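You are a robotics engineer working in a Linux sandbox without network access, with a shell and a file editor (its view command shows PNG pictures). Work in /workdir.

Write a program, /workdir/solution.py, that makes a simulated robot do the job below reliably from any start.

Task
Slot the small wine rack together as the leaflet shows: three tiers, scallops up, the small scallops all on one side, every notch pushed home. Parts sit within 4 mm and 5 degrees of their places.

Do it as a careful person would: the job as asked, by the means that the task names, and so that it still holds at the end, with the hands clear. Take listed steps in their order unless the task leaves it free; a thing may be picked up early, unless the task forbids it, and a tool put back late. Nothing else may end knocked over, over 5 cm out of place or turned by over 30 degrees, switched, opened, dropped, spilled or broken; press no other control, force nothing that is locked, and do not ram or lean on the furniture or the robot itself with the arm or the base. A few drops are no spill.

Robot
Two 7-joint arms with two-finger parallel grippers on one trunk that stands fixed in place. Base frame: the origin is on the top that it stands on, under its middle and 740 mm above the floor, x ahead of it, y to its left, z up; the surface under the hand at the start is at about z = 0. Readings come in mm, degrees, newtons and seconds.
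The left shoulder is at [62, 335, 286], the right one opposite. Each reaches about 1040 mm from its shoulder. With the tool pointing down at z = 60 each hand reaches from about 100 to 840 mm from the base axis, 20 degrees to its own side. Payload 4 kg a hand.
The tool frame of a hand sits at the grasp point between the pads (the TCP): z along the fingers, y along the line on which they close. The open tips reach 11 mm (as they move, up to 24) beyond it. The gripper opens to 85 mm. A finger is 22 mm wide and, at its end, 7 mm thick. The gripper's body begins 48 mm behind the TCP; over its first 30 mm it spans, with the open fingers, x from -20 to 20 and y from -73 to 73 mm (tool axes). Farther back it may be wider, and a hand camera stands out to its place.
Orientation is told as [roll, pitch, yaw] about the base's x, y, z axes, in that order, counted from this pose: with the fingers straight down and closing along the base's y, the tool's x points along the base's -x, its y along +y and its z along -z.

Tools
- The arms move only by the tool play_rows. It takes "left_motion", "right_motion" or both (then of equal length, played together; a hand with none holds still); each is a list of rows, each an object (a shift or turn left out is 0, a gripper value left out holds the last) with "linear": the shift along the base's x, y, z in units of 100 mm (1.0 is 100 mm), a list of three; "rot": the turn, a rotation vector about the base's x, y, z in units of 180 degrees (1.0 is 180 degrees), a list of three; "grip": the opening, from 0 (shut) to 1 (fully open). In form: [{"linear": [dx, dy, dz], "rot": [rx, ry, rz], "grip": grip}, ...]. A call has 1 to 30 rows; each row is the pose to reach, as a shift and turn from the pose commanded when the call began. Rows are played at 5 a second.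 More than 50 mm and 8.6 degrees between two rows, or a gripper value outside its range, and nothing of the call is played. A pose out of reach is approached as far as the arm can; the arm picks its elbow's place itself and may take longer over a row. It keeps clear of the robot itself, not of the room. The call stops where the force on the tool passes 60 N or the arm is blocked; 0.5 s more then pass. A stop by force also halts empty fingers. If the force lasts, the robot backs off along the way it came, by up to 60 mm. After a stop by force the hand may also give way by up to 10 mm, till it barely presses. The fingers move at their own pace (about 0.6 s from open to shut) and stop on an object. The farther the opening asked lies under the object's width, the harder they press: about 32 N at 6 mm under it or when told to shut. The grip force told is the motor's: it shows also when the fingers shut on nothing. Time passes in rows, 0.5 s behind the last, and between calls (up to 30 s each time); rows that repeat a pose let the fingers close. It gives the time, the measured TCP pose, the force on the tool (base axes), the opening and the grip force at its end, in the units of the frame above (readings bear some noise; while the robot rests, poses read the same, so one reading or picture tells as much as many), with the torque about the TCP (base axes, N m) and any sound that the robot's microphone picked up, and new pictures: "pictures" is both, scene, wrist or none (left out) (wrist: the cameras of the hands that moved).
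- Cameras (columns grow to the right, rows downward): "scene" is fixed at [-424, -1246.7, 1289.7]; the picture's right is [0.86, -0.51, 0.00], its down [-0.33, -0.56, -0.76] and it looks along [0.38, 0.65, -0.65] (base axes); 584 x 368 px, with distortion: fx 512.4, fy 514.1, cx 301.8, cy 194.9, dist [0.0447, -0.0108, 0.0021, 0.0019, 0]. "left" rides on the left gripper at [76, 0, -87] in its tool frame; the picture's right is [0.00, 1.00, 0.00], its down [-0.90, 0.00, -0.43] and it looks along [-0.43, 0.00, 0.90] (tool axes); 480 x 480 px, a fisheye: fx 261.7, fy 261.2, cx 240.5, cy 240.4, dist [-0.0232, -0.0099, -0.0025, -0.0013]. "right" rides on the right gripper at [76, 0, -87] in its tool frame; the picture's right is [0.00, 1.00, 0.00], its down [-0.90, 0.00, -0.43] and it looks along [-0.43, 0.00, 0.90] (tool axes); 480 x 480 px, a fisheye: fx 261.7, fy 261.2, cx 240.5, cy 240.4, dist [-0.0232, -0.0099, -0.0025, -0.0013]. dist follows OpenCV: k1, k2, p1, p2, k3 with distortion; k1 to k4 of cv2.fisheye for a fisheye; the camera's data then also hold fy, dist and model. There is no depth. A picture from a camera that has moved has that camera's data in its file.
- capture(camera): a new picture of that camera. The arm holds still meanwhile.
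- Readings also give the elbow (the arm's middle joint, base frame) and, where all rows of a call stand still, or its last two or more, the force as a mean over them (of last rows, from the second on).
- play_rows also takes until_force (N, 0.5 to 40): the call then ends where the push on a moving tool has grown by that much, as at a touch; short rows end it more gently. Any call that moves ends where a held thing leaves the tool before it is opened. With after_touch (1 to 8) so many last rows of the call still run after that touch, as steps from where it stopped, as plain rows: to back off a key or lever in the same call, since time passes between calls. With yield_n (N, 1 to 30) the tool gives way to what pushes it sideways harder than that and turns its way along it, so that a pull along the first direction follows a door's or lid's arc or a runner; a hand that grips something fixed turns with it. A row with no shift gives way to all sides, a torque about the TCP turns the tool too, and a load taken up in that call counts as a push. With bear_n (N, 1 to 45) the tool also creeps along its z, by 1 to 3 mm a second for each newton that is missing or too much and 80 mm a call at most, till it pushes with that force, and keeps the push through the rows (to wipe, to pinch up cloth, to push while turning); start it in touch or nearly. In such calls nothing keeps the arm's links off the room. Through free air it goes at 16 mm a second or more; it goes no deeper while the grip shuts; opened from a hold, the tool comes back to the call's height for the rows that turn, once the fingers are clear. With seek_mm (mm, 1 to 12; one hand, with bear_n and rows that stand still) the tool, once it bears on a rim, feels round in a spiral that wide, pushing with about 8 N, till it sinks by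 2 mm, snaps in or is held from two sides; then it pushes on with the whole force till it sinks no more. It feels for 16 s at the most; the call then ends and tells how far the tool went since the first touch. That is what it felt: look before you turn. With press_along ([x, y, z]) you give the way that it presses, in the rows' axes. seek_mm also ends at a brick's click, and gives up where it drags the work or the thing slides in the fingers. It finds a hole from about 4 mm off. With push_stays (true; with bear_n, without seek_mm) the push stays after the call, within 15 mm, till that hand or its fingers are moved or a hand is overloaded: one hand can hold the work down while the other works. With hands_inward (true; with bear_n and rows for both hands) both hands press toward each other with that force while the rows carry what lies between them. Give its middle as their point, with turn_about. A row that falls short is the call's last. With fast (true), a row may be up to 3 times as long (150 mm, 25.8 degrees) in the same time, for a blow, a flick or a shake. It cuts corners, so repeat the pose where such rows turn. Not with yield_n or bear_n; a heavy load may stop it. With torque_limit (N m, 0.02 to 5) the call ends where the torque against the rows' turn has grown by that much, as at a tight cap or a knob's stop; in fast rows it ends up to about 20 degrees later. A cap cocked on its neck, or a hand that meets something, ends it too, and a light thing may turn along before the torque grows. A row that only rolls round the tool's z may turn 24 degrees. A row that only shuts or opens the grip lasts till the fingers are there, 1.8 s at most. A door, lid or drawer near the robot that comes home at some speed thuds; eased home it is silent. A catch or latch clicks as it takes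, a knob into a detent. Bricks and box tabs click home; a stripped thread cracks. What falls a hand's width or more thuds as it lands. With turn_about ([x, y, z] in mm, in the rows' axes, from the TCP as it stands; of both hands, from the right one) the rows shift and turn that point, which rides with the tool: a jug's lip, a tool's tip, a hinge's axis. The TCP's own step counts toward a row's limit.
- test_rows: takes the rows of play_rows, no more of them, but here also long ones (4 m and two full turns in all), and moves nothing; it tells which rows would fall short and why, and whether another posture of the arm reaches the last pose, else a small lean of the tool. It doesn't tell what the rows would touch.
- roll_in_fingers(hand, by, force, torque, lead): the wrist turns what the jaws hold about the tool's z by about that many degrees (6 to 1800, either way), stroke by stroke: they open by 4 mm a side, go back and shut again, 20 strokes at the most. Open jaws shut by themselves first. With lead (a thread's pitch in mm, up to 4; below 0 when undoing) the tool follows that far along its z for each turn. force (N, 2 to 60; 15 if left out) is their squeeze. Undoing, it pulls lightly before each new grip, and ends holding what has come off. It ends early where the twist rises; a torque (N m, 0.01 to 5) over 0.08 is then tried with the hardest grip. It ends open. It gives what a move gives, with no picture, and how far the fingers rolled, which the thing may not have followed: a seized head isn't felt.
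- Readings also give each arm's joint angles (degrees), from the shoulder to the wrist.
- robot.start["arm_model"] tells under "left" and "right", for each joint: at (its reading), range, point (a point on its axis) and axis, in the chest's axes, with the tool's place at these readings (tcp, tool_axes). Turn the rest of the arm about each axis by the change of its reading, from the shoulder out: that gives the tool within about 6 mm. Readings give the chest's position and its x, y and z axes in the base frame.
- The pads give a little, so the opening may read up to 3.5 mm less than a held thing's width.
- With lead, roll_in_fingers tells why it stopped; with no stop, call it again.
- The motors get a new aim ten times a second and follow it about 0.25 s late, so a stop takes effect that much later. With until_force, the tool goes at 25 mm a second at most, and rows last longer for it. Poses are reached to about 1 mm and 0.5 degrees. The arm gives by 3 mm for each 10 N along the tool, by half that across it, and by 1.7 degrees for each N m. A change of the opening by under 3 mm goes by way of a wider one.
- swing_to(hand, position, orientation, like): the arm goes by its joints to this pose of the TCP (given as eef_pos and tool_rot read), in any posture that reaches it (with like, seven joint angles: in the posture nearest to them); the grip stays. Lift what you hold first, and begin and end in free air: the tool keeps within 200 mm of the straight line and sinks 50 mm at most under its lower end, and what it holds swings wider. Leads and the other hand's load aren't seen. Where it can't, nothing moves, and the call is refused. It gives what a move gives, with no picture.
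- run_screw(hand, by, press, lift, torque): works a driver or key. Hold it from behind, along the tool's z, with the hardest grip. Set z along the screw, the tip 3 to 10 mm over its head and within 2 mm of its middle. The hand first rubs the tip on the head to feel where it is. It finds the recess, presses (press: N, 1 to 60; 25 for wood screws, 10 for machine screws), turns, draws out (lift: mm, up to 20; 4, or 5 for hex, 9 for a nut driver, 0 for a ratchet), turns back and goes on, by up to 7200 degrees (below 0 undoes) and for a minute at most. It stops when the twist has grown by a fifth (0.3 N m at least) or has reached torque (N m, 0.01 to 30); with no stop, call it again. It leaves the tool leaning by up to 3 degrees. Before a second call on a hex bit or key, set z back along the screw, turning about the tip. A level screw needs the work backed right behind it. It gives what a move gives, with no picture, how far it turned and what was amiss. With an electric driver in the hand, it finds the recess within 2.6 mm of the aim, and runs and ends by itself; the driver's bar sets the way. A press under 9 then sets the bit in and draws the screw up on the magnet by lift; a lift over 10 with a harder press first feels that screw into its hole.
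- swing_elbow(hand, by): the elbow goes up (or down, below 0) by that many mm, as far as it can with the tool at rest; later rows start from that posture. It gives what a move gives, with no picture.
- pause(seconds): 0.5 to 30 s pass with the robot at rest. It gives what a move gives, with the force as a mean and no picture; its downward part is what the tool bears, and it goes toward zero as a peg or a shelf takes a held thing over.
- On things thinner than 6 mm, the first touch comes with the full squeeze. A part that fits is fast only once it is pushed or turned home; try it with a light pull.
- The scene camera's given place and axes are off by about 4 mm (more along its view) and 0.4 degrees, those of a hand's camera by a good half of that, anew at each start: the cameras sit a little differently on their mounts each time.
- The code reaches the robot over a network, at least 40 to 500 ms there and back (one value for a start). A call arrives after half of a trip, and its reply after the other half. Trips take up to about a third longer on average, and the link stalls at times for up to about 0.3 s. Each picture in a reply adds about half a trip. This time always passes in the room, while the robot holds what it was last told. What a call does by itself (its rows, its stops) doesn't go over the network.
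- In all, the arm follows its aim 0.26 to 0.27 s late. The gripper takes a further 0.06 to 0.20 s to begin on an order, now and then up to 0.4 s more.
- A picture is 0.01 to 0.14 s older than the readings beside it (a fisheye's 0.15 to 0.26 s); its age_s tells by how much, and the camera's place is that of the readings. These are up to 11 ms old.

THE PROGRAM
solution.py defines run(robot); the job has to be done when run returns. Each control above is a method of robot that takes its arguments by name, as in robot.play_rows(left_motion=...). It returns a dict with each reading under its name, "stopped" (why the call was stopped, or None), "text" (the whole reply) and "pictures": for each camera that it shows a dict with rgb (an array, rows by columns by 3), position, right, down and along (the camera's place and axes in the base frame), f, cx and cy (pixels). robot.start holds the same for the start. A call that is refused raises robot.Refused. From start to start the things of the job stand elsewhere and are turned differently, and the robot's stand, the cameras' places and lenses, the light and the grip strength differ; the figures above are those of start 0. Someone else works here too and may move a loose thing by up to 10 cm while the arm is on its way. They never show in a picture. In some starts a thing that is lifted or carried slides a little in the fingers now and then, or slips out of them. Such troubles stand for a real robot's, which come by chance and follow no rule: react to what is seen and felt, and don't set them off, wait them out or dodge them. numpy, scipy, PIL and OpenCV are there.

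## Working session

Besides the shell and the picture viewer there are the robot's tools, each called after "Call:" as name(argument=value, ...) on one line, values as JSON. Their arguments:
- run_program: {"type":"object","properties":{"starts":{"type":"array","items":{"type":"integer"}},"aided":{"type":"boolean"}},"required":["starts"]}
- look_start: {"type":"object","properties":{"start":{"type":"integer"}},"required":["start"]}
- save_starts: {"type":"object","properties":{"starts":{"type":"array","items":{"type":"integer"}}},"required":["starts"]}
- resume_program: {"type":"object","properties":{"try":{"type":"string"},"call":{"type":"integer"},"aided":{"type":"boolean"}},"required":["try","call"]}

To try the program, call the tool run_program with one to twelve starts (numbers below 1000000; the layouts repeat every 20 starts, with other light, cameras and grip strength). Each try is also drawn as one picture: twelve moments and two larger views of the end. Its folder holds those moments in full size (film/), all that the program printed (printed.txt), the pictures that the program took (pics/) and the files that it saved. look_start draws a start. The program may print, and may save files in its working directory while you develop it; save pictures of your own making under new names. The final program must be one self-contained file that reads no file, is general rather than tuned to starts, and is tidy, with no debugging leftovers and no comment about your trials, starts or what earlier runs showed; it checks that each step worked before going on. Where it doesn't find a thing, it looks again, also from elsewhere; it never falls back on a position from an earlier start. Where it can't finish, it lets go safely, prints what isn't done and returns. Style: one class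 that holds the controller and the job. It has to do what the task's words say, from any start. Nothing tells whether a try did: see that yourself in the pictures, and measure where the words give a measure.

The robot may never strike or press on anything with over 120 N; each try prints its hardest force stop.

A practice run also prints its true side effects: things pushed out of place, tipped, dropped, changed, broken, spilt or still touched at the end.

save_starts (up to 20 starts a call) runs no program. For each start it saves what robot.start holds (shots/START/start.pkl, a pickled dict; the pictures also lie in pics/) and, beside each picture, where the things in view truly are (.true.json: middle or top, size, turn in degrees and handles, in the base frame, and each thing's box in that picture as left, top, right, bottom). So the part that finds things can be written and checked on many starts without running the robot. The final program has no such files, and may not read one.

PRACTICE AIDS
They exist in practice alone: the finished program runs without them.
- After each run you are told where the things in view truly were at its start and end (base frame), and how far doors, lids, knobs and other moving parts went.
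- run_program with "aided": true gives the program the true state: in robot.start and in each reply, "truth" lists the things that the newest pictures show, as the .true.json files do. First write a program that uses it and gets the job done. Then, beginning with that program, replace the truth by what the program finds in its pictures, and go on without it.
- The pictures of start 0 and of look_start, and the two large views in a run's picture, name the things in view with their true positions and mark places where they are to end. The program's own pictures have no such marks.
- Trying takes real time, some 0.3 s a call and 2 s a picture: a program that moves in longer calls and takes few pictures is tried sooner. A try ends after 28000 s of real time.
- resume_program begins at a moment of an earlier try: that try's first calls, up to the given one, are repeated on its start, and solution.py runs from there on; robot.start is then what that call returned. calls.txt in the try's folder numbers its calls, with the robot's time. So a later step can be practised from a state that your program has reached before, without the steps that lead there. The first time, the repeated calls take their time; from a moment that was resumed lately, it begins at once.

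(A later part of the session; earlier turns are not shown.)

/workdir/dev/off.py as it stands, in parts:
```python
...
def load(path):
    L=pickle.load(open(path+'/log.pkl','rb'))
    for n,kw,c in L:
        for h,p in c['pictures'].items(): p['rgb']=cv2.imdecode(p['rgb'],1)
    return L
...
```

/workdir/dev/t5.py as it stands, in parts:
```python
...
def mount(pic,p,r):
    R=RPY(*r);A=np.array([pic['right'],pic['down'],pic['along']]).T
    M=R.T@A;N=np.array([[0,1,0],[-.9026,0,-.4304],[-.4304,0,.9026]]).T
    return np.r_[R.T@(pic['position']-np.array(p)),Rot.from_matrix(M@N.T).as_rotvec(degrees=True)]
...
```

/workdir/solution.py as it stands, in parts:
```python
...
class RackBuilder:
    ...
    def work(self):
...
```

```bash
cd /workdir/dev && cat build.py rec.py off.py base.py t14.py both.sh mont.py vt.py
```

```text
import glob,sys,re
S=sorted(glob.glob('/workdir/dev/src/*.py'))
t=open(S[0]).read()+'class RackBuilder:\n'+''.join(open(f).read() for f in S[1:])+'\n\ndef run(robot):\n    RackBuilder(robot).work()\n'
if 'final' in sys.argv: t=''.join(l for l in t.splitlines(True) if '#DBG' not in l); t=re.sub(r'\n{4,}','\n\n\n',t)
else: t+=open('/workdir/dev/rec.py').read()
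compile(t,'s','exec');open('/workdir/solution.py','w').write(t);print(len(t.splitlines()),'lines')


class Recorder:
    def __init__(self, robot):
        self.robot, self.Refused, self.start, self.log = robot, robot.Refused, robot.start, []
        self.keep("start", {}, robot.start)

    def keep(self, name, kw, r):
        c = {k: v for k, v in r.items() if k != "pictures"}
        c["pictures"] = {h: {a: (cv2.imencode(".png", b)[1] if a == "rgb" else b) for a, b in p.items()} for h, p in (r.get("pictures") or {}).items()}
        self.log.append((name, kw, c))

    def __getattr__(self, name):
        def call(**kw):
            r = getattr(self.robot, name)(**kw)
            self.keep(name, kw, r)
            return r
        return call


plain_run = run


def run(robot):
    import pickle
    recorder = Recorder(robot)
    try:
        plain_run(recorder)
    finally:
        pickle.dump(recorder.log, open("log.pkl", "wb"))
from vt import *
import cam,glob
SRC=sorted(glob.glob('/workdir/dev/src/*.py'))
def source():
    return open(SRC[0]).read()+'class Job:\n'+''.join(open(f).read() for f in SRC[1:])
exec(source())
def blank(state=None):
    J=Job.__new__(Job);J.shapes={k:J.make_shape(k) for k in BOARDS};J.mount={h:np.eye(4) for h in HANDS};J.fringe={h:-.4 for h in HANDS};J.state=state
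    return J
def load(path):
    L=pickle.load(open(path+'/log.pkl','rb'))
    for n,kw,c in L:
        for h,p in c['pictures'].items(): p['rgb']=cv2.imdecode(p['rgb'],1)
    return L
def survey_views(path,n=14):
    L=load(path);J=blank();V=[]
    for name,kw,c in L:
        if name!='capture': J.state=c
        for h in HANDS:
            if h in c['pictures']: V.append(J.make_view(h,c['pictures'][h]))
    return J,V

def rundir(s): return (glob.glob(f'/workdir/runs/00[67]_start{s}'))[0]
def true_parts(s):
    return [Record(kind=KIND[t['name']],pose=upright(*t['centre'][:2],t['yaw']),held=False,give=np.array([9,9,.01,.001,.001,5])) for t in cam.truth(s%20) if t['name'] in KIND]
def render(J,v,P):
    m=np.zeros((480,480),np.uint8)
    for p in P:
        ring=J.outline(p.kind);d=[]
        for a,b in zip(ring,np.roll(ring,-1,0)):
            n=max(1,int(np.linalg.norm(b-a)/8));d+=[a+(b-a)*k/n for k in range(n)]
        d=np.array(d)
        A,B=[J.project(v,apply(J.pose_in(p,v),np.c_[d[:,0],0*d[:,0]+y,d[:,1]])) for y in(-9,9)]
        for q in(A,B): cv2.fillPoly(m,[np.round(q*8).astype(np.int32)],1,shift=3)
        for i in range(len(d)): cv2.fillConvexPoly(m,np.round(np.array([A[i-1],A[i],B[i],B[i-1]])*8).astype(np.int32),1,shift=3)
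    return m>0
def load_some(path,idx):
    L=pickle.load(open(path+'/log.pkl','rb'))
    return L
def view_at(J,L,i,h):
    c=L[i][2];J.state=c;p=dict(c['pictures'][h])
    if p['rgb'].ndim<3: p['rgb']=cv2.imdecode(p['rgb'],1)
    return J.make_view(h,p)
def at_time(L,t): return [i for i,(n,k,c) in enumerate(L) if abs(c.get('time',-9)-t)<.05 and c['pictures']][0]
def g(v): return (255*(v.image/255.)**.7).astype(np.uint8)
import numpy as np, pickle, json
from scipy.spatial.transform import Rotation as Rot
R0=np.diag([-1.,1.,-1.])
def RPY(r,p,y): return Rot.from_euler('xyz',[r,p,y],degrees=True).as_matrix()@R0
class B:
    def __init__(s,robot):
        s.r=robot; s.last=robot.start; s.cmd={}
        for h in('left','right'): s.sync(h)
        s.shots=[]
    def pose(s,h): return np.array(s.last[h+'_eef_pos'],float),RPY(*s.last[h+'_tool_rot'])
    def sync(s,h): s.cmd[h]=s.pose(h)
    def go(s,h,p=None,R=None,grip=None,step=40,ang=8,hold=1,**kw):
        p0,Ra=s.cmd[h]
        p=p0 if p is None else np.array(p,float); R=Ra if R is None else R
        rv=Rot.from_matrix(R@Ra.T).as_rotvec(degrees=True)
        n=int(max(1,np.ceil(np.linalg.norm(p-p0)/step),np.ceil(np.linalg.norm(rv)/ang)))
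        fr=[(i+1)/n for i in range(n)]+[1]*hold
        f0=0
        while fr:
            ch,fr=fr[:30],fr[30:]
            rows=[]
            for f in ch:
                row={'linear':((p-p0)*(f-f0)/100).tolist(),'rot':(rv*(f-f0)/180).tolist()}
                if grip is not None: row['grip']=grip
                rows.append(row)
            f0=ch[-1]
            s.last=s.r.play_rows(**{h+'_motion':rows},**kw)
            if s.last['stopped']:
                print('stopped',s.last['stopped']); s.sync(h); return s.last
        s.cmd[h]=(p,R)
        return s.last
    def shot(s,h,tag=''):
        r=s.r.capture(camera=h); 
        d=dict(r['pictures'][h]); d['tag']=tag; d['cam']=h; d['truth']=r.get('truth'); d['read']={k:v for k,v in r.items() if k not in('pictures','truth')}
        s.shots.append(d); return d
    def save(s): pickle.dump(s.shots,open('shots.pkl','wb'))
from scipy.optimize import least_squares
def fk(m,q):
    R=np.eye(3);t=np.zeros(3);pts=[]
    for p,a,q0,qq in zip(m['point'],m['axis'],m['at'],q):
        p=np.array(p);a=np.array(a)/np.linalg.norm(a)
        pts.append(R@p+t)
        Q=Rot.from_rotvec(a*np.radians(qq-q0)).as_matrix()
        t=t+R@(p-Q@p);R=R@Q
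    c=np.array([0,0,285.9])
    return R@np.array(m['tcp'])+t+c,R@np.array(m['tool_axes']).T,np.array(pts)+c
def ik(m,h,p,R):
    p=np.array(p,float);w=p-309.5*R[:,2];sh=np.array([60,330 if h=='left' else -330,286.]);d=w-sh
    az=np.degrees(np.arctan2(d[1],d[0]));best=None
    for j7 in(-120,0,120):
        q0=np.array([-az if h=='left' else az,25,0,100,0,55,j7.__float__()])
        def f(q):
            a,b,_=fk(m,q)
            return np.r_[a-p,Rot.from_matrix(b@R.T).as_rotvec()*300,q[2]*0.05]
        lo,hi=np.array(m['range']).T
        r=least_squares(f,np.clip(q0,lo+1,hi-1),bounds=(lo,hi))
        if best is None or r.cost<best.cost: best=r
    return best.x,best.cost
def swing(b,h,p,R):
    q,c=ik(b.r.start['arm_model'][h],h,p,R)
    e=Rot.from_matrix(R@R0.T).as_euler('xyz',degrees=True)
    b.last=b.r.swing_to(hand=h,position=list(map(float,p)),orientation=e.tolist(),like=q.tolist())
    b.cmd[h]=(np.array(p,float),R)
    print('swing',h,np.round(q),round(c,1),b.last[h+'_joint angles'],b.last[h+'_eef_pos'],b.last[h+'_tool_rot'],b.last['time'],b.last['stopped'])
def show(b,h,tag=''):
    r=b.last
    print(tag,r['time'],h,r[h+'_eef_pos'],r[h+'_tool_rot'],'F',r[h+'_ft_force'],'M',r[h+'_moment'],'w',r[h+'_grip_width'],r[h+'_gripper_force'],'q',r[h+'_joint angles'],'elb',r[h+'_elbow'])
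from off import *
import sys,time
def setup(s):
    J=blank({h+'_joint angles':[0]*7 for h in HANDS});J.table_left=float(open(rundir(s%20)+'/printed.txt').read().split()[0])
    J.parts=[J.new_part(p.kind,p.pose) for p in true_parts(s)]
    t=[t for t in cam.truth(s) if t['name']=='leaflet'][0];J.leaflet=upright(*t['centre'][:2],t['yaw']+90)@frame(origin=(-96.5,0,0))
    J.hand_points=J.make_hand();J.slots=J.make_slots();J.holds={k:J.make_holds(k) for k in BOARDS};J.aim={h:J.rest_pose(h) for h in HANDS}
    return J
def draw(J,im,c,th=1,col=None):
    u=c[2:4];v=np.array([-u[1],u[0]]);q=np.array([c[:2]+i*u*(c[4]+c[6])+j*v*(c[5]+c[6]) for i,j in[(1,1),(1,-1),(-1,-1),(-1,1)]])
    cv2.polylines(im,[np.c_[240-q[:,1]*.3,250-q[:,0]*.3].astype(np.int32)],True,col,th)
COL={'foot':(0,160,0),'neck':(255,0,0),'bottle':(0,0,255),'side':(160,0,160)}
def go(J,h,G,floor=0):
    J.state[h+'_joint angles'][6]=(J.winding(h,J.aim[h])[1]-180)*(1 if h=='left' else -1)
    r=J.route(h,G,floor);J.aim[h]=G;return r
def simulate(J,s):
    t0=time.time();J.choose_site();t1=time.time();log=[]
    im=np.full((280,480,3),255,np.uint8)
    for c in J.fixtures(): draw(J,im,c,1,(170,170,170))
    for p in J.parts: draw(J,im,J.part_column(p.kind,p.pose),1,COL[p.kind])
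    draw(J,im,J.site_column(),2,(0,0,0));cv2.putText(im,str(s),(5,15),0,.5,(0,0,0))
    while any(sl.part is None for sl in J.slots) and len(log)<25:
        try: m=J.next_move()
        except RuntimeError as e: log.append('FAIL '+str(e));break
        o=HANDS[m.hand=='left'];J.aim[o]=J.rest_pose(o)
        go(J,m.hand,raised(m.source@m.hold,90),140);J.aim[m.hand]=m.source@m.hold
        m.part.held=m.hand;m.part.pose=inverse(m.hold)
        r=go(J,m.hand,raised(m.target@m.hold,60));J.aim[m.hand]=raised(m.target@m.hold,70)
        cv2.polylines(im,[np.array([(240-p[1,3]*.3,250-p[0,3]*.3) for p in r],np.int32)],False,(255,160,0) if m.hand=='left' else (0,180,180))
        m.part.held=None;m.part.pose=m.target;m.part.slot=m.slot
        if m.slot: m.slot.part=m.part
        else: draw(J,im,J.part_column(m.part.kind,m.target),2,COL[m.part.kind])
        tilt=np.degrees(np.arcsin(m.hold[0,2]))
        log.append(f"{'' if m.slot else 'PARK-'}{m.part.kind[0]}{m.hand[0].upper()}"+(f"t{tilt:.0f}" if abs(tilt)>1 else '')+(f"o{m.hold[0,3]:.0f}" if abs(m.hold[0,3])>1 else '')+f":{m.cost:.0f}")
    print(s,J.site[:2,3],round(yaw_of(J.site)),'cost',round(J.site_cost,1),'t',round(t1-t0,1),round(time.time()-t1,1),' '.join(log),flush=True)
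    return im
if __name__=='__main__':
  for s in map(int,sys.argv[1:]): Image.fromarray(simulate(setup(s),s)).save(f'/tmp/plan{s}.png')
export OMP_NUM_THREADS=1 OPENBLAS_NUM_THREADS=1; (python $1 0 1 2 3 4 5 6 7 8 9 > /tmp/a.txt 2>&1 & python $1 10 11 12 13 14 15 16 17 18 19 > /tmp/b.txt 2>&1; wait); cat /tmp/a.txt /tmp/b.txt
from PIL import Image
import numpy as np
ims=[np.array(Image.open(f'/tmp/plan{s}.png')) for s in range(20)]
Image.fromarray(np.vstack([np.hstack(ims[i*4:i*4+4]) for i in range(5)])).save('../view/a.png')
import numpy as np,cv2,pickle
from PIL import Image
np.set_printoptions(precision=2,suppress=True,linewidth=200)
KIND={'low foot':'foot','tall side':'side','neck rail':'neck','bottle rail':'bottle'}
def overlay(J,view,matches,k=2):
    im=cv2.resize((255*(view.image/255.)**0.7).astype(np.uint8),None,fx=k,fy=k,interpolation=cv2.INTER_CUBIC)
    cs,_=cv2.findContours(cv2.resize(view.free.astype(np.uint8),None,fx=k,fy=k,interpolation=0),cv2.RETR_LIST,1);cv2.drawContours(im,cs,-1,(255,255,0))
    for i,e in matches:
        if e.view is view:
            px=J.project(view,J.pose_in(e.part,view)[:3,:3].dot(e.points.T).T+J.pose_in(e.part,view)[:3,3])
            for p,r,c in zip(px,e.residual,e.clear):
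                cv2.circle(im,tuple(np.round((p+.5)*k-.5).astype(int)),1,((0,255,0) if c else (0,200,255)) if abs(r)<0.8 else (255,0,255),-1)
    return im
```

```bash
cd /workdir && ls runs | tail -30; for s in 1 2; do echo == $s; head -c 3500 runs/008_start$s/printed.txt; done; tail -5 runs/008_start1/calls.txt; cat dev/cam.py
```

```text
002_start1
003_start0
004_start3
005_start3
006_start0
006_start1
006_start10
006_start2
006_start4
006_start5
006_start6
006_start7
006_start8
006_start9
007_start11
007_start12
007_start13
007_start14
007_start15
007_start16
007_start17
007_start18
007_start19
007_start3
008_start1
008_start2
008_start3
008_start4
== 1
survey 20.7 12 [('s', 353, -265), ('s', 407, -372), ('s', 275, -163), ('s', 302, -215), ('n', 329, 274), ('b', 320, 335), ('n', 248, 387), ('b', 303, 432), ('n', 390, 490), ('b', 380, 604), ('f', 330, 29), ('f', 358, 195)] 0.75
MOVE 20.7 foot left [329.7  29. ] -> [198.  60.   0.] slot hold [ 0. 29.] 0 1.1
  pick 37.5 [-0.3 -0.1  0. ] 0.81 surprise 126
  held [-0.1 -0.6 -0.6  0.1 -0.4  0.1] 0.76 55 w 18.3
  down 50.4 [0.4 0.2 0.3] [ 0.5  0.1 -0.   0.1 -0.1  0.3] [-0.7, -0.4, 0.2]
  held [ 0.3 -0.6 -0.9  0.1 -0.7  0. ] 0.79 56 w 18.3
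  misfit 52.5 [0.5 0.5 0.1]
MOVE 55.6 foot left [358.  194.9] -> [422.1  60.5   0. ] slot hold [ 0. 29.] 0 3.0
  pick 60.1 [-0.4 -0.7 -0.1] 0.71 surprise 287
survey 80.8 12 [('s', 353, -265), ('s', 408, -372), ('s', 275, -162), ('s', 302, -215), ('n', 329, 274), ('n', 248, 387), ('b', 303, 432), ('b', 320, 335), ('n', 389, 490), ('b', 380, 604), ('f', 358, 195)] 0.77
MOVE 80.8 foot left [358.  194.9] -> [422.1  60.5   0. ] slot hold [ 0. 29.] 0 3.0
  pick 95.6 [-0.8 -0.6 -0.1] 0.73 surprise 221
  held [ 0.5 -0.7 -0.4  0.1 -0.3 -0. ] 0.8 59 w 17.9
Not finished: place failed
== 2
survey 29.4 12 [('s', 343, -284), ('s', 382, -498), ('s', 258, -418), ('s', 291, -364), ('n', 239, 122), ('b', 352, 183), ('b', 326, 281), ('n', 315, 240), ('n', 321, 340), ('b', 424, 414), ('f', 280, -20), ('f', 284, -167)] 0.77
MOVE 29.4 foot left [279.9 -20. ] -> [422. -50.   0.] slot hold [ 0. 29.] 0 1.1
  pick 44.2 [-0.2 -0.  -0.1] 0.73 surprise 0
  held [ 0.  -0.5 -0.3  0.   0.  -0. ] 0.7 57 w 17.9
  down 62.3 [ 0.3 -0.  -0.2] [-0.5  1.  -0.   0.  -0.  -0.2] [-0.5, -0.2, 0.0]
  held [ 0.2 -0.5 -0.5  0.  -0.2 -0. ] 0.74 57 w 17.9
  misfit 65.1 [0.5 1.5 0.1]
MOVE 69.1 foot left [ 284.2 -167.5] -> [199. -51.   0.] slot hold [ 0. 29.] 0 2.6
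  pick 73.5 [ 0.6  0.3 -0. ] 0.81 surprise 0
  held [-0.5 -0.5 -0.7  0.  -0.1  0. ] 0.72 57 w 17.9
  down 88.4 [-0.3 -0.6 -0.1] [-0.6 -0.5  0.2  0.   0.  -0.2] [-0.1, -0.7, -1.1]
  held [ 0.1 -0.5 -0.5  0.  -0.1  0. ] 0.72 57 w 17.9
  misfit 91.2 [0.9 0.7 0.2]
MOVE 94.8 neck right [239.3 121.5] -> [310.4  28.2  11.6] slot hold [ 0.  33.2] 0 2.9
  pick 105.8 [-0.2 -0.7  0. ] 0.79 surprise 564
survey 130.3 12 [('s', 382, -498), ('s', 258, -418), ('s', 343, -284), ('s', 292, -364), ('b', 326, 281), ('n', 240, 121), ('n', 315, 240), ('b', 352, 183), ('n', 321, 340), ('b', 424, 414)] 0.79
MOVE 130.3 neck right [239.5 121.4] -> [310.4  28.2  11.6] slot hold [ 0.  33.2] 0 2.9
  pick 147.2 [-0.  -0.6  0. ] 0.88 surprise 643
survey 171.8 12 [('s', 382, -498), ('s', 258, -418), ('s', 343, -284), ('s', 292, -364), ('n', 240, 121), ('b', 326, 281), ('n', 315, 240), ('b', 352, 183), ('n', 321, 340), ('b', 424, 414)] 0.77
MOVE 171.8 neck right [239.5 121.4] -> [310.4  28.2  11.6] slot hold [ 0.  33.2] 0 2.9
  pick 187.8 [-0.1 -0.4 -0. ] 0.86 surprise 687
survey 212.2 12 [('s', 382, -498), ('s', 258, -418), ('s', 343, -284), ('s', 292, -364), ('n', 239, 122), ('b', 326, 282), ('n', 315, 240), ('b', 352, 183), ('n', 321, 340), ('b', 424, 414)] 0.76
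MOVE 212.2 neck right [239.4 121.6] -> [310.4  28.2  11.6] slot hold [ 0.  33.2] 0 2.9
  pick 228.5 [-0.1 -0.7  0. ] 0.83 surprise 677
survey 253.1 12 [('s', 382, -498), ('s', 258, -418), ('s', 343, -284), ('s', 292, -364), ('b', 326, 282), ('n', 239, 122), ('n', 315, 241), ('b', 352, 183), ('n', 321, 340), ('b', 424, 414)] 0.78
MOVE 253.1 neck right [239.2 121.7] -> [310.4  28.2  11.6] slot hold [ 0.  33.2] 0 2.9
  ASTRAY 271.4 right [-1.1 -4.4 -0.6  0.1 -0.1  0. ] [60.5, 34.8, -12.4, 91.6, 8.6, 54.4, -83.9]
  pick 271.4 [ 0.3 -0.3 -0.1] 0.83 surprise 698
  ASTRAY 277.1 right [-4.2  1.6  1.   0.1  0.3 -0.1] [-0.2, -5.7, -26.7, 112.8, -3.0, 72.3, 64.6]
survey 295.9 12 [('s', 382, -498), ('s', 258, -418), ('s', 343, -284), ('s', 292, -364), ('n', 239, 122), ('n', 315, 241), ('b', 326, 282), ('b', 352, 183), ('n', 321, 340), ('b', 424, 414)] 0.77
MOVE 295.9 neck left [239.4 121.6] -> [310.4  28.2  11.6] slot hold [ 0.  33.2] 0 2.9
  pick 308.9 [-0.1 -0.2 -0.1] 0.86 surprise 944
survey 333.3 12 [('s', 382, -498), ('s', 258, -417), ('s', 343, -284), ('s', 291, -364), ('n', 239, 122), ('b', 326, 282), ('b', 352, 183), ('n', 315, 241), ('n', 321, 340), ('b', 424, 414)] 0.76
MOVE 333.3 neck right [239.4 121.6] -> [310.4  28.2  11.6] slot hold [ 0.  33.2] 0 2.9
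  pick 352.6 [-0.1 -0.6 -0.1] 0.84 surprise 662
survey 377.2 12 [('s', 382, -498), ('s', 258, -418), ('s', 343, -284), ('s', 292, -364), ('n', 239, 122), ('b', 326, 282), ('n', 315, 241), ('b', 352, 183), ('n', 321, 340), ('b', 424, 414)] 0.78
MOVE 377.2 neck right [239.4 121.6] -> [310.4  28.2  11.6] slot hold [ 0.  33.34 106.4 s play_rows
35 108.6 s pause
36 108.7 s capture
37 108.9 s capture
38 109.0 s capture
import numpy as np, cv2, pickle, json
from PIL import Image
def proj(p,X):
    X=np.asarray(X,float)
    A=np.array([p['right'],p['down'],p['along']],float)
    q=(X-np.array(p['position']))@A.T
    d=p['dist']
    if p['model']=='fisheye':
        r=np.hypot(q[...,0],q[...,1])+1e-9; t=np.arctan2(r,q[...,2]); t2=t*t
        td=t*(1+t2*(d[0]+t2*(d[1]+t2*(d[2]+t2*d[3]))))
        td=np.where(t>1.35,5,td)
        return np.stack([p['f']*td*q[...,0]/r+p['cx'],p['fy']*td*q[...,1]/r+p['cy']],-1)
    z=np.maximum(q[...,2],1e-3);x=q[...,0]/z;y=q[...,1]/z;r2=x*x+y*y
    k=1+d[0]*r2+d[1]*r2*r2+d[4]*r2**3
    k=np.where(r2>1.2,10,k)
    return np.stack([p['f']*(x*k+2*d[2]*x*y+d[3]*(r2+2*x*x))+p['cx'],p['fy']*(y*k+d[2]*(r2+2*y*y)+2*d[3]*x*y)+p['cy']],-1)
def rect(p,o,u,v,ur,vr,res,interp=cv2.INTER_CUBIC):
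    a=np.arange(ur[0],ur[1],res)+res/2;b=np.arange(vr[0],vr[1],res)+res/2
    X=np.array(o,float)+a[None,:,None]*np.array(u,float)+b[:,None,None]*np.array(v,float)
    m=proj(p,X).astype(np.float32)
    return cv2.remap(p['rgb'],m[...,0],m[...,1],interp)
def gam(im,g=0.6): return (255*(im/255.)**g).astype(np.uint8)
def start(s): return pickle.load(open(f'/workdir/shots/{s}/start.pkl','rb'))
def truth(s):
    T={}
    for c in ['scene','left','right']:
        for t in json.load(open(f'/workdir/shots/{s}/pics/000_{c}.true.json'))['things']:
            T[(t['name'],tuple(t['centre']))]=t
    return list(T.values())
```

View /workdir/start0/pics/000_scene.png

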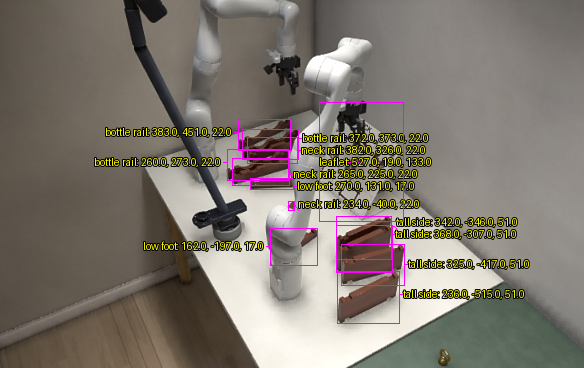

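```bash
cd /workdir/dev && cat > replay.py <<'EOF'
"""Replay a run's log through the current source (replies are taken in order, whatever is asked)."""
import sys,pickle,cv2,numpy as np
class End(Exception): pass
class Replay:
    class Refused(Exception): pass
    def __init__(s,path):
        s.L=pickle.load(open(path+'/log.pkl','rb'));s.i=0;s.start=s.get()
    def get(s,name=None):
        if s.i>=len(s.L): raise End
        n,kw,c=s.L[s.i];s.i+=1
        if name and n!=name: print('DIVERGED at',s.i-1,n,name);raise End
        c=dict(c);c['pictures']={h:dict(p,rgb=cv2.imdecode(p['rgb'],1)) for h,p in c['pictures'].items()}
        return c
    def __getattr__(s,name): return lambda **kw: s.get(name)
def builder(path,src='/workdir/solution.py'):
    ns={};exec(open(src).read(),ns);R=Replay(path);return ns,ns['RackBuilder'](R)
EOF
cat > t16.py <<'EOF'
from replay import *
ns,J=builder('/workdir/runs/008_start1')
f=J.follow_slide
def g(v,p):
    r=f(v,p);print('   ->',r,p.match,p.expected,ns['untwist'](p.hold@p.pose));return r
J.follow_slide=g
try: J.work()
except End: pass
EOF
time python t16.py; tail -12 ../runs/008_start1/calls.txt
```

```text
survey 20.7 12 [('s', 353, -265), ('s', 407, -372), ('s', 275, -163), ('s', 302, -215), ('n', 329, 274), ('b', 320, 335), ('n', 248, 387), ('b', 303, 432), ('n', 390, 490), ('b', 380, 604), ('f', 330, 29), ('f', 358, 195)] 0.75
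MOVE 20.7 foot left [329.7  29. ] -> [198.  60.   0.] slot hold [ 0. 29.] 0 1.1
  pick 37.5 [-0.3 -0.1  0. ] 0.81 surprise 126
  held [-0.1 -0.6 -0.6  0.1 -0.4  0.1] 0.76 55 w 18.3
   -> True 0.7321428571428571 56 [-1.3 -0.7 -0.2  0.  -0.   0.1]
  down 50.4 [0.4 0.2 0.3] [ 0.5  0.1 -0.   0.1 -0.1  0.3] [-0.7, -0.4, 0.2]
  held [ 0.3 -0.6 -0.9  0.1 -0.7  0. ] 0.79 56 w 18.3
   -> True 0.75 56 [-1.2 -0.7 -0.2  0.  -0.   0.1]
  misfit 52.5 [0.5 0.5 0.1]
MOVE 55.6 foot left [358.  194.9] -> [422.1  60.5   0. ] slot hold [ 0. 29.] 0 3.0
  pick 60.1 [-0.4 -0.7 -0.1] 0.71 surprise 287
survey 80.8 12 [('s', 353, -265), ('s', 408, -372), ('s', 275, -162), ('s', 302, -215), ('n', 329, 274), ('n', 248, 387), ('b', 303, 432), ('b', 320, 335), ('n', 389, 490), ('b', 380, 604), ('f', 358, 195)] 0.77
MOVE 80.8 foot left [358.  194.9] -> [422.1  60.5   0. ] slot hold [ 0. 29.] 0 3.0
  pick 95.6 [-0.8 -0.6 -0.1] 0.73 surprise 221
  held [ 0.5 -0.7 -0.4  0.1 -0.3 -0. ] 0.8 59 w 17.9
   -> False 0.3559322033898305 59 [-0.5 -0.3 -0.2 -0.  -0.1  0.1]
Not finished: place failed
27 80.8 s play_rows
28 92.4 s play_rows
29 95.6 s play_rows
30 97.3 s play_rows
31 99.9 s play_rows
32 101.3 s play_rows
33 102.8 s play_rows
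34 106.4 s play_rows
35 108.6 s pause
36 108.7 s capture
37 108.9 s capture
38 109.0 s capture
real	0m17.751s
user	0m17.386s
sys	0m0.544s
```

```bash
cd /workdir/dev && cat > t17.py <<'EOF'
import pickle,sys,numpy as np
from scipy.spatial.transform import Rotation as Rot
np.set_printoptions(precision=0,suppress=True,linewidth=200)
def swivel(c,h):
    sh=np.array([60,330 if h=='left' else -330,286.]);R=Rot.from_euler('xyz',c[h+'_tool_rot'],degrees=True).as_matrix()@np.diag([-1,1,-1.])
    w=np.array(c[h+'_eef_pos'])-309.5*R[:,2]-sh;e=np.array(c[h+'_elbow'])-sh;u=w/np.linalg.norm(w)
    up=np.array([0,0,1])-u[2]*u;up/=np.linalg.norm(up);return np.degrees(np.arctan2(e@np.cross(up,u),e@up)),np.degrees(np.arctan2(w[1],w[0]))
if __name__=='__main__':
  L=pickle.load(open(sys.argv[1]+'/log.pkl','rb'));last={}
  for h in sys.argv[3:]:
    last=None
    for n,kw,c in L:
        if 'time' not in c or h+'_eef_pos' not in c or c['time']>float(sys.argv[2]): continue
        p=np.array(c[h+'_eef_pos'])
        if last is None or np.linalg.norm(p-last)>60:
            s,b=swivel(c,h);print(h[0],round(c['time']),p,round(c[h+'_tool_rot'][2]),'q',np.array(c[h+'_joint angles']),'swivel',round(s),'bear',round(b));last=p
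EOF
python t17.py ../runs/008_start2 260 right left
```

```text
r 0 [ 428. -168.  284.] 0 q [-10.  20. -47.  93.  15.  73. 141.] swivel -19 bear 24
r 5 [ 279. -195.  300.] -90 q [-10.  -6. -37. 112.  -4.  73.  65.] swivel 6 bear 32
r 14 [256. -77. 299.] -180 q [  5.   6. -51. 104.   5.  72. -57.] swivel -7 bear 52
r 17 [ 256. -194.  299.] 180 q [ -9. -10. -35. 115.  -6.  73. -25.] swivel 9 bear 35
r 20 [ 256. -313.  301.] 180 q [-14. -15. -13. 120.  -4.  75.   2.] swivel 6 bear 5
r 23 [ 254. -433.  302.] 180 q [-20. -12.   6. 118.   1.  74.  26.] swivel -3 bear -28
r 26 [ 256. -549.  300.] 180 q [-27.  -1.  21. 109.   0.  72.  48.] swivel -2 bear -48
r 29 [ 256. -488.  180.] 180 q [-24.   3.  16. 131.  -1.  47.  41.] swivel 0 bear -39
r 41 [ 329. -499.  331.] 180 q [-20.   1.  13. 101.  -0.  78.  33.] swivel -1 bear -32
r 106 [241. 121. 141.] 172 q [ 59.  35. -14.  92.  10.  54. -85.] swivel -10 bear 68
r 112 [ 278. -193.  300.] -90 q [  2.  -6. -27. 113.  -3.  72.  62.] swivel 4 bear 32
r 116 [254. -77. 300.] -180 q [ 14.   5. -41. 104.   3.  72. -56.] swivel -5 bear 52
r 119 [ 254. -194.  301.] 180 q [  2.  -9. -26. 115.  -4.  73. -28.] swivel 7 bear 35
r 122 [ 255. -312.  302.] 180 q [ -4. -15.  -7. 120.  -2.  75.  -2.] swivel 2 bear 5
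r 125 [ 256. -430.  300.] 180 q [-11. -12.  13. 118.   3.  74.  22.] swivel -6 bear -27
r 128 [ 255. -550.  301.] -180 q [-19.  -2.  29. 109.   1.  72.  48.] swivel -2 bear -48
r 147 [238. 122. 138.] 172 q [ 60.  35. -13.  92.   9.  54. -84.] swivel -9 bear 69
r 153 [ 280. -193.  299.] -90 q [ -0.  -5. -28. 112.  -3.  72.  63.] swivel 3 bear 32
r 157 [255. -76. 299.] 180 q [ 13.   5. -42. 104.   4.  72. -57.] swivel -6 bear 53
r 160 [ 257. -194.  300.] 180 q [  1.  -9. -28. 115.  -4.  73. -27.] swivel 6 bear 35
r 163 [ 253. -313.  300.] 180 q [ -6. -15.  -7. 120.  -2.  75.  -1.] swivel 3 bear 5
r 166 [ 255. -432.  301.] 180 q [-12. -12.  12. 118.   3.  74.  23.] swivel -5 bear -28
r 169 [ 254. -549.  300.] 180 q [-19.  -2.  29. 110.   1.  72.  48.] swivel -3 bear -48
r 188 [239. 123. 140.] 172 q [ 59.  35. -15.  92.  10.  54. -85.] swivel -10 bear 68
r 193 [ 281. -195.  300.] -90 q [ -4.  -6. -31. 112.  -3.  72.  63.] swivel 4 bear 32
r 198 [255. -77. 300.] -180 q [ 10.   6. -46. 104.   4.  72. -56.] swivel -6 bear 52
r 201 [ 256. -195.  299.] -180 q [ -3.  -9. -30. 115.  -5.  73. -26.] swivel 7 bear 34
r 204 [ 256. -312.  300.] 180 q [ -9. -15. -10. 120.  -3.  75.   0.] swivel 4 bear 5
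r 207 [ 253. -432.  300.] 180 q [-15. -12.  10. 118.   2.  74.  25.] swivel -4 bear -28
r 210 [ 257. -548.  301.] 180 q [-22.  -2.  25. 109.   1.  72.  48.] swivel -2 bear -48
r 228 [240. 123. 140.] 172 q [ 59.  35. -14.  92.  10.  54. -85.] swivel -10 bear 68
r 234 [ 280. -194.  302.] -90 q [  3.  -6. -26. 112.  -3.  73.  63.] swivel 3 bear 32
r 239 [254. -77. 300.] -180 q [ 15.   5. -40. 104.   4.  72. -56.] swivel -5 bear 53
r 242 [ 254. -195.  299.] -180 q [  3.  -9. -26. 115.  -4.  73. -27.] swivel 6 bear 35
r 245 [ 254. -314.  301.] -180 q [ -4. -15.  -6. 120.  -2.  75.  -1.] swivel 2 bear 5
r 248 [ 257. -432.  300.] -180 q [-10. -12.  14. 118.   3.  73.  23.] swivel -6 bear -27
r 251 [ 255. -549.  301.] 180 q [-18.  -2.  30. 109.   1.  72.  47.] swivel -2 bear -48
l 0 [364.  93. 355.] 0 q [ 22.  11. -19.  86.   4.  84. 138.] swivel 6 bear -38
l 5 [318. 192. 299.] 146 q [ 21.  -1.  -6. 109.  -0.  72.   7.] swivel 1 bear -28
l 10 [280. 278. 300.] -90 q [   5.  -10.   -6.  117.   -1.   73. -101.] swivel -1 bear -13
l 14 [254. 396. 302.] 180 q [ 16. -16.  26. 120.   7.  75.   7.] swivel 14 bear 19
l 17 [255. 278. 300.] -180 q [ 23. -14.   6. 120.   2.  74. -17.] swivel 4 bear -15
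l 20 [256. 159. 301.] -180 q [ 30.  -5. -10. 113.  -1.  72. -40.] swivel 0 bear -41
l 23 [256.  40. 299.] -180 q [ 39.   8. -19. 100.   3.  72. -59.] swivel 4 bear -56
l 26 [256. -78. 300.] -180 q [ 50.  22. -21.  82.   8.  77. -71.] swivel 11 bear -64
l 29 [254. -19. 180.] -180 q [ 46.  22. -19. 106.   9.  54. -70.] swivel 8 bear -61
l 46 [280. -19.  74.] 140 q [ 42.  36. -23. 111.  22.  38. -38.] swivel 15 bear -58
l 56 [421. -49.  79.] 90 q [ 26.  49. -36.  87.  33.  55.  18.] swivel 27 bear -46
l 74 [ 284. -168.  140.] 161 q [ 55.  42. -20.  79.  15.  62. -58.] swivel 15 bear -66
l 76 [ 286. -167.   76.] 161 q [ 55.  47. -18.  83.  17.  53. -59.] swivel 15 bear -66
l 86 [199. -51.  79.] 90 q [ 44.  38. -38. 111.  34.  42. -12.] swivel 24 bear -70
l 100 [328. 394. 329.] -180 q [-24.  -4.  -9. 106.  -1.  78.  15.] swivel 0 bear 13
l 112 [280. 277. 299.] -90 q [-28. -12. -32. 116.  -7.  74. -92.] swivel -10 bear -13
l 116 [254. 396. 300.] -180 q [-16. -14.   2. 120.   1.  74.  18.] swivel 2 bear 19
l 119 [254. 279. 299.] -180 q [-11. -15. -19. 119.  -5.  74.  -6.] swivel -9 bear -15
l 122 [257. 159. 300.] 180 q [ -4.  -6. -40. 112.  -4.  73. -34.] swivel -5 bear -41
l 125 [255.  40. 301.] 180 q [ 13.  12. -51.  99.  10.  74. -66.] swivel 13 bear -56
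l 128 [258. -78. 300.] 180 q [ 34.  27. -48.  82.  20.  80. -82.] swivel 25 bear -64
l 130 [256. -17. 299.] 180 q [ 23.  20. -52.  92.  16.  76. -77.] swivel 21 bear -61
l 142 [330. 397. 330.] 180 q [-28.  -4. -12. 106.  -1.  78.  16.] swivel 0 bear 14
l 153 [279. 276. 301.] -90 q [-33. -12. -36. 116.  -7.  74. -90.] swivel -12 bear -14
l 157 [255. 395. 301.] -180 q [-20. -13.  -1. 119.  -0.  74.  19.] swivel 0 bear 19
l 160 [253. 277. 303.] -180 q [-15. -15. -21. 119.  -6.  76.  -4.] swivel -9 bear -15
l 163 [254. 160. 302.] -180 q [ -9.  -7. -43. 112.  -5.  73. -33.] swivel -7 bear -41
l 166 [257.  40. 299.] -180 q [ 12.  12. -53.  99.  10.  73. -67.] swivel 14 bear -56
l 169 [255. -76. 299.] -180 q [ 34.  27. -48.  82.  20.  80. -82.] swivel 25 bear -64
l 182 [330. 396. 330.] 180 q [-28.  -4. -13. 106.  -1.  78.  15.] swivel -1 bear 14
l 193 [280. 277. 300.] -90 q [-35. -13. -37. 116.  -8.  74. -89.] swivel -13 bear -13
l 198 [255. 394. 300.] -180 q [-21. -13.  -2. 119.  -0.  74.  19.] swivel 0 bear 18
l 201 [255. 278. 298.] -180 q [-17. -15. -23. 119.  -6.  75.  -4.] swivel -9 bear -15
l 204 [254. 159. 301.] -180 q [-10.  -7. -45. 112.  -5.  73. -33.] swivel -7 bear -41
l 207 [255.  41. 302.] -180 q [  9.  13. -56.  99.  11.  74. -68.] swivel 15 bear -56
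l 210 [256. -78. 300.] -180 q [ 33.  28. -50.  82.  22.  80. -84.] swivel 27 bear -64
l 212 [255. -17. 300.] -180 q [ 23.  20. -52.  92.  16.  76. -77.] swivel 20 bear -61
l 223 [330. 393. 328.] -180 q [-30.  -4. -15. 106.  -1.  78.  15.] swivel -1 bear 13
l 234 [280. 277. 300.] -90 q [-37. -13. -38. 116.  -9.  74. -88.] swivel -14 bear -13
l 239 [254. 397. 301.] 180 q [-23. -13.  -3. 119.  -0.  74.  20.] swivel 0 bear 19
l 242 [256. 278. 298.] 180 q [-17. -15. -23. 119.  -6.  74.  -4.] swivel -10 bear -15
l 245 [255. 161. 300.] 180 q [-11.  -7. -45. 112.  -5.  73. -32.] swivel -8 bear -41
l 248 [255.  41. 300.] -180 q [  9.  13. -57. 100.  11.  74. -68.] swivel 15 bear -56
l 251 [256. -79. 298.] -180 q [ 33.  28. -50.  82.  22.  80. -84.] swivel 27 bear -64
l 253 [255. -18. 298.] -180 q [ 23.  20. -52.  92.  16.  76. -77.] swivel 21 bear -61
```

```bash
cd /workdir && for s in 3 4; do echo == $s; grep -v "^survey\|ASTRAY" runs/008_start$s/printed.txt | head -32; done
cd dev; cat > t18.py <<'EOF'
from replay import *
ns,J=builder('/workdir/runs/008_start'+sys.argv[1])
f=J.surprise;n=[0]
def g(v):
    r=f(v);w=v.wood;out=[]
    for t in(.1,.14,.18,.22,.26):
        v.wood=w&(v.redness>t);out.append(f(v))
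    v.wood=w
    print('   SUR',r,out,'wood redness pct',np.percentile(v.redness[w],[10,25,50,75,90]).round(2).tolist());n[0]+=1
    if n[0]>4: raise End
    return r
J.surprise=g
try: J.work()
except End: pass
print(ns['untwist'](J.mount['left']),ns['untwist'](J.mount['right']),J.fringe)
EOF
export OMP_NUM_THREADS=1; (for s in 1 2; do python t18.py $s | grep "SUR\|^\["; done > /tmp/a.txt & for s in 3 4; do python t18.py $s | grep "SUR\|^\["; done > /tmp/b.txt; wait); cat /tmp/a.txt /tmp/b.txt
```

```text
== 3
MOVE 23.8 foot left [280.8  55.6] -> [422.  60.   0.] slot hold [ 0. 29.] 0 1.1
  pick 42.8 [ 0.2 -0.3  0.1] 0.73 surprise 0
  held [-0.3 -0.5 -0.6  0.  -0.4 -0. ] 0.76 58 w 18.1
  down 59.0 [ 0.4 -0.  -0.1] [ 0.7  0.1  0.4 -0.1  0.  -0.1] [-0.5, -0.3, 0.9]
  held [ 0.2 -0.6 -0.4  0.  -0.5 -0. ] 0.74 58 w 18.1
  misfit 61.7 [0.6 0.1 0.5]
MOVE 65.3 foot right [306.  239.9] -> [198.   59.8   0. ] slot hold [ 0. 29.] 0 3.4
  pick 77.8 [-0.2 -0.2 -0.2] 0.68 surprise 25
  held [ 0.1 -0.5 -0.9  0.1 -0.5  0. ] 0.74 57 w 17.9
  down 93.1 [-0.1  0.4  0. ] [ 0.3  0.5 -0.2 -0.2 -0.1  0. ] [0.7, 1.2, 4.4]
  held [ 0.3 -0.5 -0.9  0.1 -0.7 -0. ] 0.74 57 w 17.9
  misfit 95.8 [0.1 0.4 0.8]
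MOVE 99.4 bottle left [319.7 335. ] -> [309.9 -18.9  11.6] slot hold [ 0.  33.2] 0 4.0
  pick 108.0 [ 0.2 -0.  -0. ] 0.82 surprise 508
MOVE 132.2 bottle left [319.9 335.1] -> [309.9 -18.9  11.6] slot hold [ 0.  33.2] 0 4.0
  pick 145.1 [-0.1 -0.2 -0.1] 0.82 surprise 549
MOVE 195.4 bottle left [319.9 335.3] -> [309.9 -18.9  11.6] slot hold [ 0.  33.2] 0 4.0
  pick 214.3 [ 0.1 -0.6  0. ] 0.82 surprise 688
MOVE 262.8 bottle left [319.9 335.3] -> [309.9 -18.9  11.6] slot hold [ 0.  33.2] 0 4.0
  pick 283.1 [ 0.1 -0.4  0.1] 0.78 surprise 446
MOVE 336.4 bottle left [319.9 335.2] -> [309.9 -18.9  11.6] slot hold [ 0.  33.2] 0 4.0
  pick 361.6 [-0.3 -0.5  0. ] 0.8 surprise 532
MOVE 412.1 bottle left [319.9 335.4] -> [309.9 -18.9  11.6] slot hold [ 0.  33.2] 0 4.0
  pick 435.7 [-0.2 -0.7 -0. ] 0.81 surprise 420
MOVE 488.4 bottle left [320.  335.3] -> [309.9 -18.9  11.6] slot hold [ 0.  33.2] 0 4.0
  pick 507.3 [-0.2 -0.5 -0. ] 0.82 surprise 466
MOVE 560.4 bottle left [319.8 335.3] -> [309.9 -18.9  11.6] slot hold [ 0.  33.2] 0 4.0
  pick 578.9 [-0.2 -0.5  0. ] 0.8 surprise 351
MOVE 627.6 bottle left [319.8 335.4] -> [309.9 -18.9  11.6] slot hold [ 0.  33.2] 0 4.0
  pick 647.7 [-0.  -0.7  0.1] 0.83 surprise 476
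MOVE 697.1 bottle left [319.9 335.2] -> [309.9 -18.9  11.6] slot hold [ 0.  33.2] 0 4.0
  pick 716.5 [ 0.  -0.4  0. ] 0.81 surprise 439
== 4
MOVE 20.8 bottle left [289.6 165.2] -> [560. 440.   0.] PARK hold [ 0.  33.2] 0 2.5
  pick 36.6 [-0.1 -0.3 -0. ] 0.79 surprise 0
  held [ 0.4 -0.2 -5.5 -0.  -0.2 -0. ] 0.75 67 w 18.1
  down 51.6 [ 0.2  0.4 -0.1] [ 1.   0.3 -0.2 -0.1 -0.2 -0.1] [0.4, -0.7, -0.1]
  held [ 0.2 -0.2 -0.2 -0.  -0.3 -0.1] 0.77 66 w 18.1
  misfit 53.9 [0.7 0.5 0.3]
MOVE 56.9 foot right [346.1  60. ] -> [198. 100.   0.] slot hold [ 0. 29.] 0 1.5
  pick 68.7 [ 0.2 -0.3  0.1] 0.79 surprise 0
  held [-0.4 -0.4 -0.7  0.1  0.   0. ] 0.76 58 w 17.9
  down 82.0 [-0.1  0.2  0.2] [ 0.5  0.2  0.  -0.3  0.1  0.2] [-0.6, -0.8, -0.3]
  held [ 0.2 -0.5 -0.5  0.1 -0.2 -0. ] 0.76 58 w 17.9
  misfit 84.3 [0.2 0.7 0.2]
MOVE 87.3 foot left [349.7  -9.4] -> [422.5 100.5   0. ] slot hold [ 0. 29.] 0 2.6
  pick 97.6 [ 0.2  0.3 -0. ] 0.8 surprise 0
  held [-0.1 -0.1 -0.7  0.  -0.3  0. ] 0.78 58 w 17.9
  down 114.7 [-0.3 -0.  -0.2] [-0.3 -0.1 -0.1 -0.1  0.1 -0.2] [-0.5, 0.2, -0.7]
  held [ 0.1 -0.2 -0.4  0.  -0.4 -0. ] 0.78 58 w 17.9
  misfit 117.1 [0.1 0.4 0.2]
MOVE 120.1 neck left [320. 285.] -> [310.2 178.7  11.6] slot hold [ 0.  33.2] 0 4.0
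  pick 124.9 [-0.1 -0.  -0.1] 0.86 surprise 515
MOVE 168.6 neck left [320.  284.9] -> [310.2 178.7  11.6] slot hold [ 0.  33.2] 0 4.0
  pick 187.6 [0.  0.1 0. ] 0.85 surprise 395
MOVE 207.6 bottle left [318.3 329.8] -> [310.7  21.7  11.6] slot hold [ 0.  33.2] 0 4.3
  pick 221.4 [-0.5 -0.4 -0.1] 0.81 surprise 579
MOVE 241.6 bottle left [318.1 329.9] -> [310.7  21.7  11.6] slot hold [ 0.  33.2] 0 4.3
  pick 254.7 [ 0.4 -0.4 -0.1] 0.79 surprise 688
MOVE 274.9 neck left [319.8 285. ] -> [310.2 178.7  11.6] slot hold [ 0.  33.2] 0 4.0
  pick 287.0 [ 0.1 -0.3  0. ] 0.82 surprise 471
MOVE 307.6 bottle left [318.2 329.7] -> [310.7  21.7  11.6] slot hold [ 0.  33.2] 0 4.3
  pick 323.5 [-0.4 -0.4 -0.1] 0.83 surprise 651
MOVE 344.1 neck left [320.1 285.1] -> [310.2 178.7  11.6] slot hold [ 0.  33.2] 0 4.1
  pick 359.9 [-0.4 -0.3  0. ] 0.83 surprise 412
   SUR 126 [0, 0, 0, 0, 0] wood redness pct [0.17, 0.27, 0.33, 0.43, 0.6]
   SUR 126 [0, 0, 0, 0, 0] wood redness pct [0.17, 0.27, 0.33, 0.43, 0.6]
   SUR 287 [0, 0, 0, 0, 0] wood redness pct [0.13, 0.22, 0.33, 0.45, 0.65]
   SUR 287 [0, 0, 0, 0, 0] wood redness pct [0.13, 0.22, 0.33, 0.45, 0.65]
   SUR 221 [0, 0, 0, 0, 0] wood redness pct [0.13, 0.22, 0.34, 0.45, 0.66]
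[ 0.4  0.4 -4.7 -0.1  0.1  0.1] [ 1.3  0.6  1.1  0.   0.1 -0. ] {'left': -0.33390116139035647, 'right': -0.4515140484907061}
   SUR 0 [0, 0, 0, 0, 0] wood redness pct [0.13, 0.2, 0.33, 0.42, 0.5]
   SUR 0 [0, 0, 0, 0, 0] wood redness pct [0.13, 0.2, 0.33, 0.42, 0.5]
   SUR 0 [0, 0, 0, 0, 0] wood redness pct [0.13, 0.2, 0.3, 0.42, 0.51]
   SUR 0 [0, 0, 0, 0, 0] wood redness pct [0.13, 0.2, 0.3, 0.42, 0.51]
   SUR 564 [0, 0, 0, 0, 0] wood redness pct [0.14, 0.21, 0.36, 0.45, 0.55]
[ 1.   1.6  0.4 -0.2 -0.  -0.1] [-2.5  2.4 -1.  -0.1  0.1 -0.1] {'left': -0.13617736748185105, 'right': -0.2997376990937452}
   SUR 0 [0, 0, 0, 0, 0] wood redness pct [0.2, 0.27, 0.31, 0.41, 0.49]
   SUR 0 [0, 0, 0, 0, 0] wood redness pct [0.2, 0.27, 0.31, 0.41, 0.49]
   SUR 25 [0, 0, 0, 0, 0] wood redness pct [0.14, 0.24, 0.36, 0.47, 0.58]
   SUR 25 [0, 0, 0, 0, 0] wood redness pct [0.14, 0.24, 0.36, 0.47, 0.58]
   SUR 508 [211, 0, 0, 0, 0] wood redness pct [0.13, 0.23, 0.37, 0.46, 0.56]
[ 1.4 -1.2  1.8  0.3  0.1  0.1] [ 0.2  0.1 -0.4 -0.2 -0.3 -0.4] {'left': -0.3581416557749617, 'right': -0.4254157057583704}
   SUR 0 [0, 0, 0, 0, 0] wood redness pct [0.17, 0.24, 0.32, 0.43, 0.49]
   SUR 0 [0, 0, 0, 0, 0] wood redness pct [0.17, 0.24, 0.32, 0.43, 0.49]
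   SUR 0 [0, 0, 0, 0, 0] wood redness pct [0.16, 0.27, 0.32, 0.39, 0.49]
   SUR 0 [0, 0, 0, 0, 0] wood redness pct [0.16, 0.27, 0.32, 0.39, 0.49]
   SUR 0 [0, 0, 0, 0, 0] wood redness pct [0.14, 0.25, 0.31, 0.41, 0.63]
[ 1.1 -0.1 -1.  -0.2 -0.1  0.1] [-0.3 -0.1 -1.7 -0.2 -0.1 -0.1] {'left': -0.25714988708286796, 'right': -0.3060793718475103}
```

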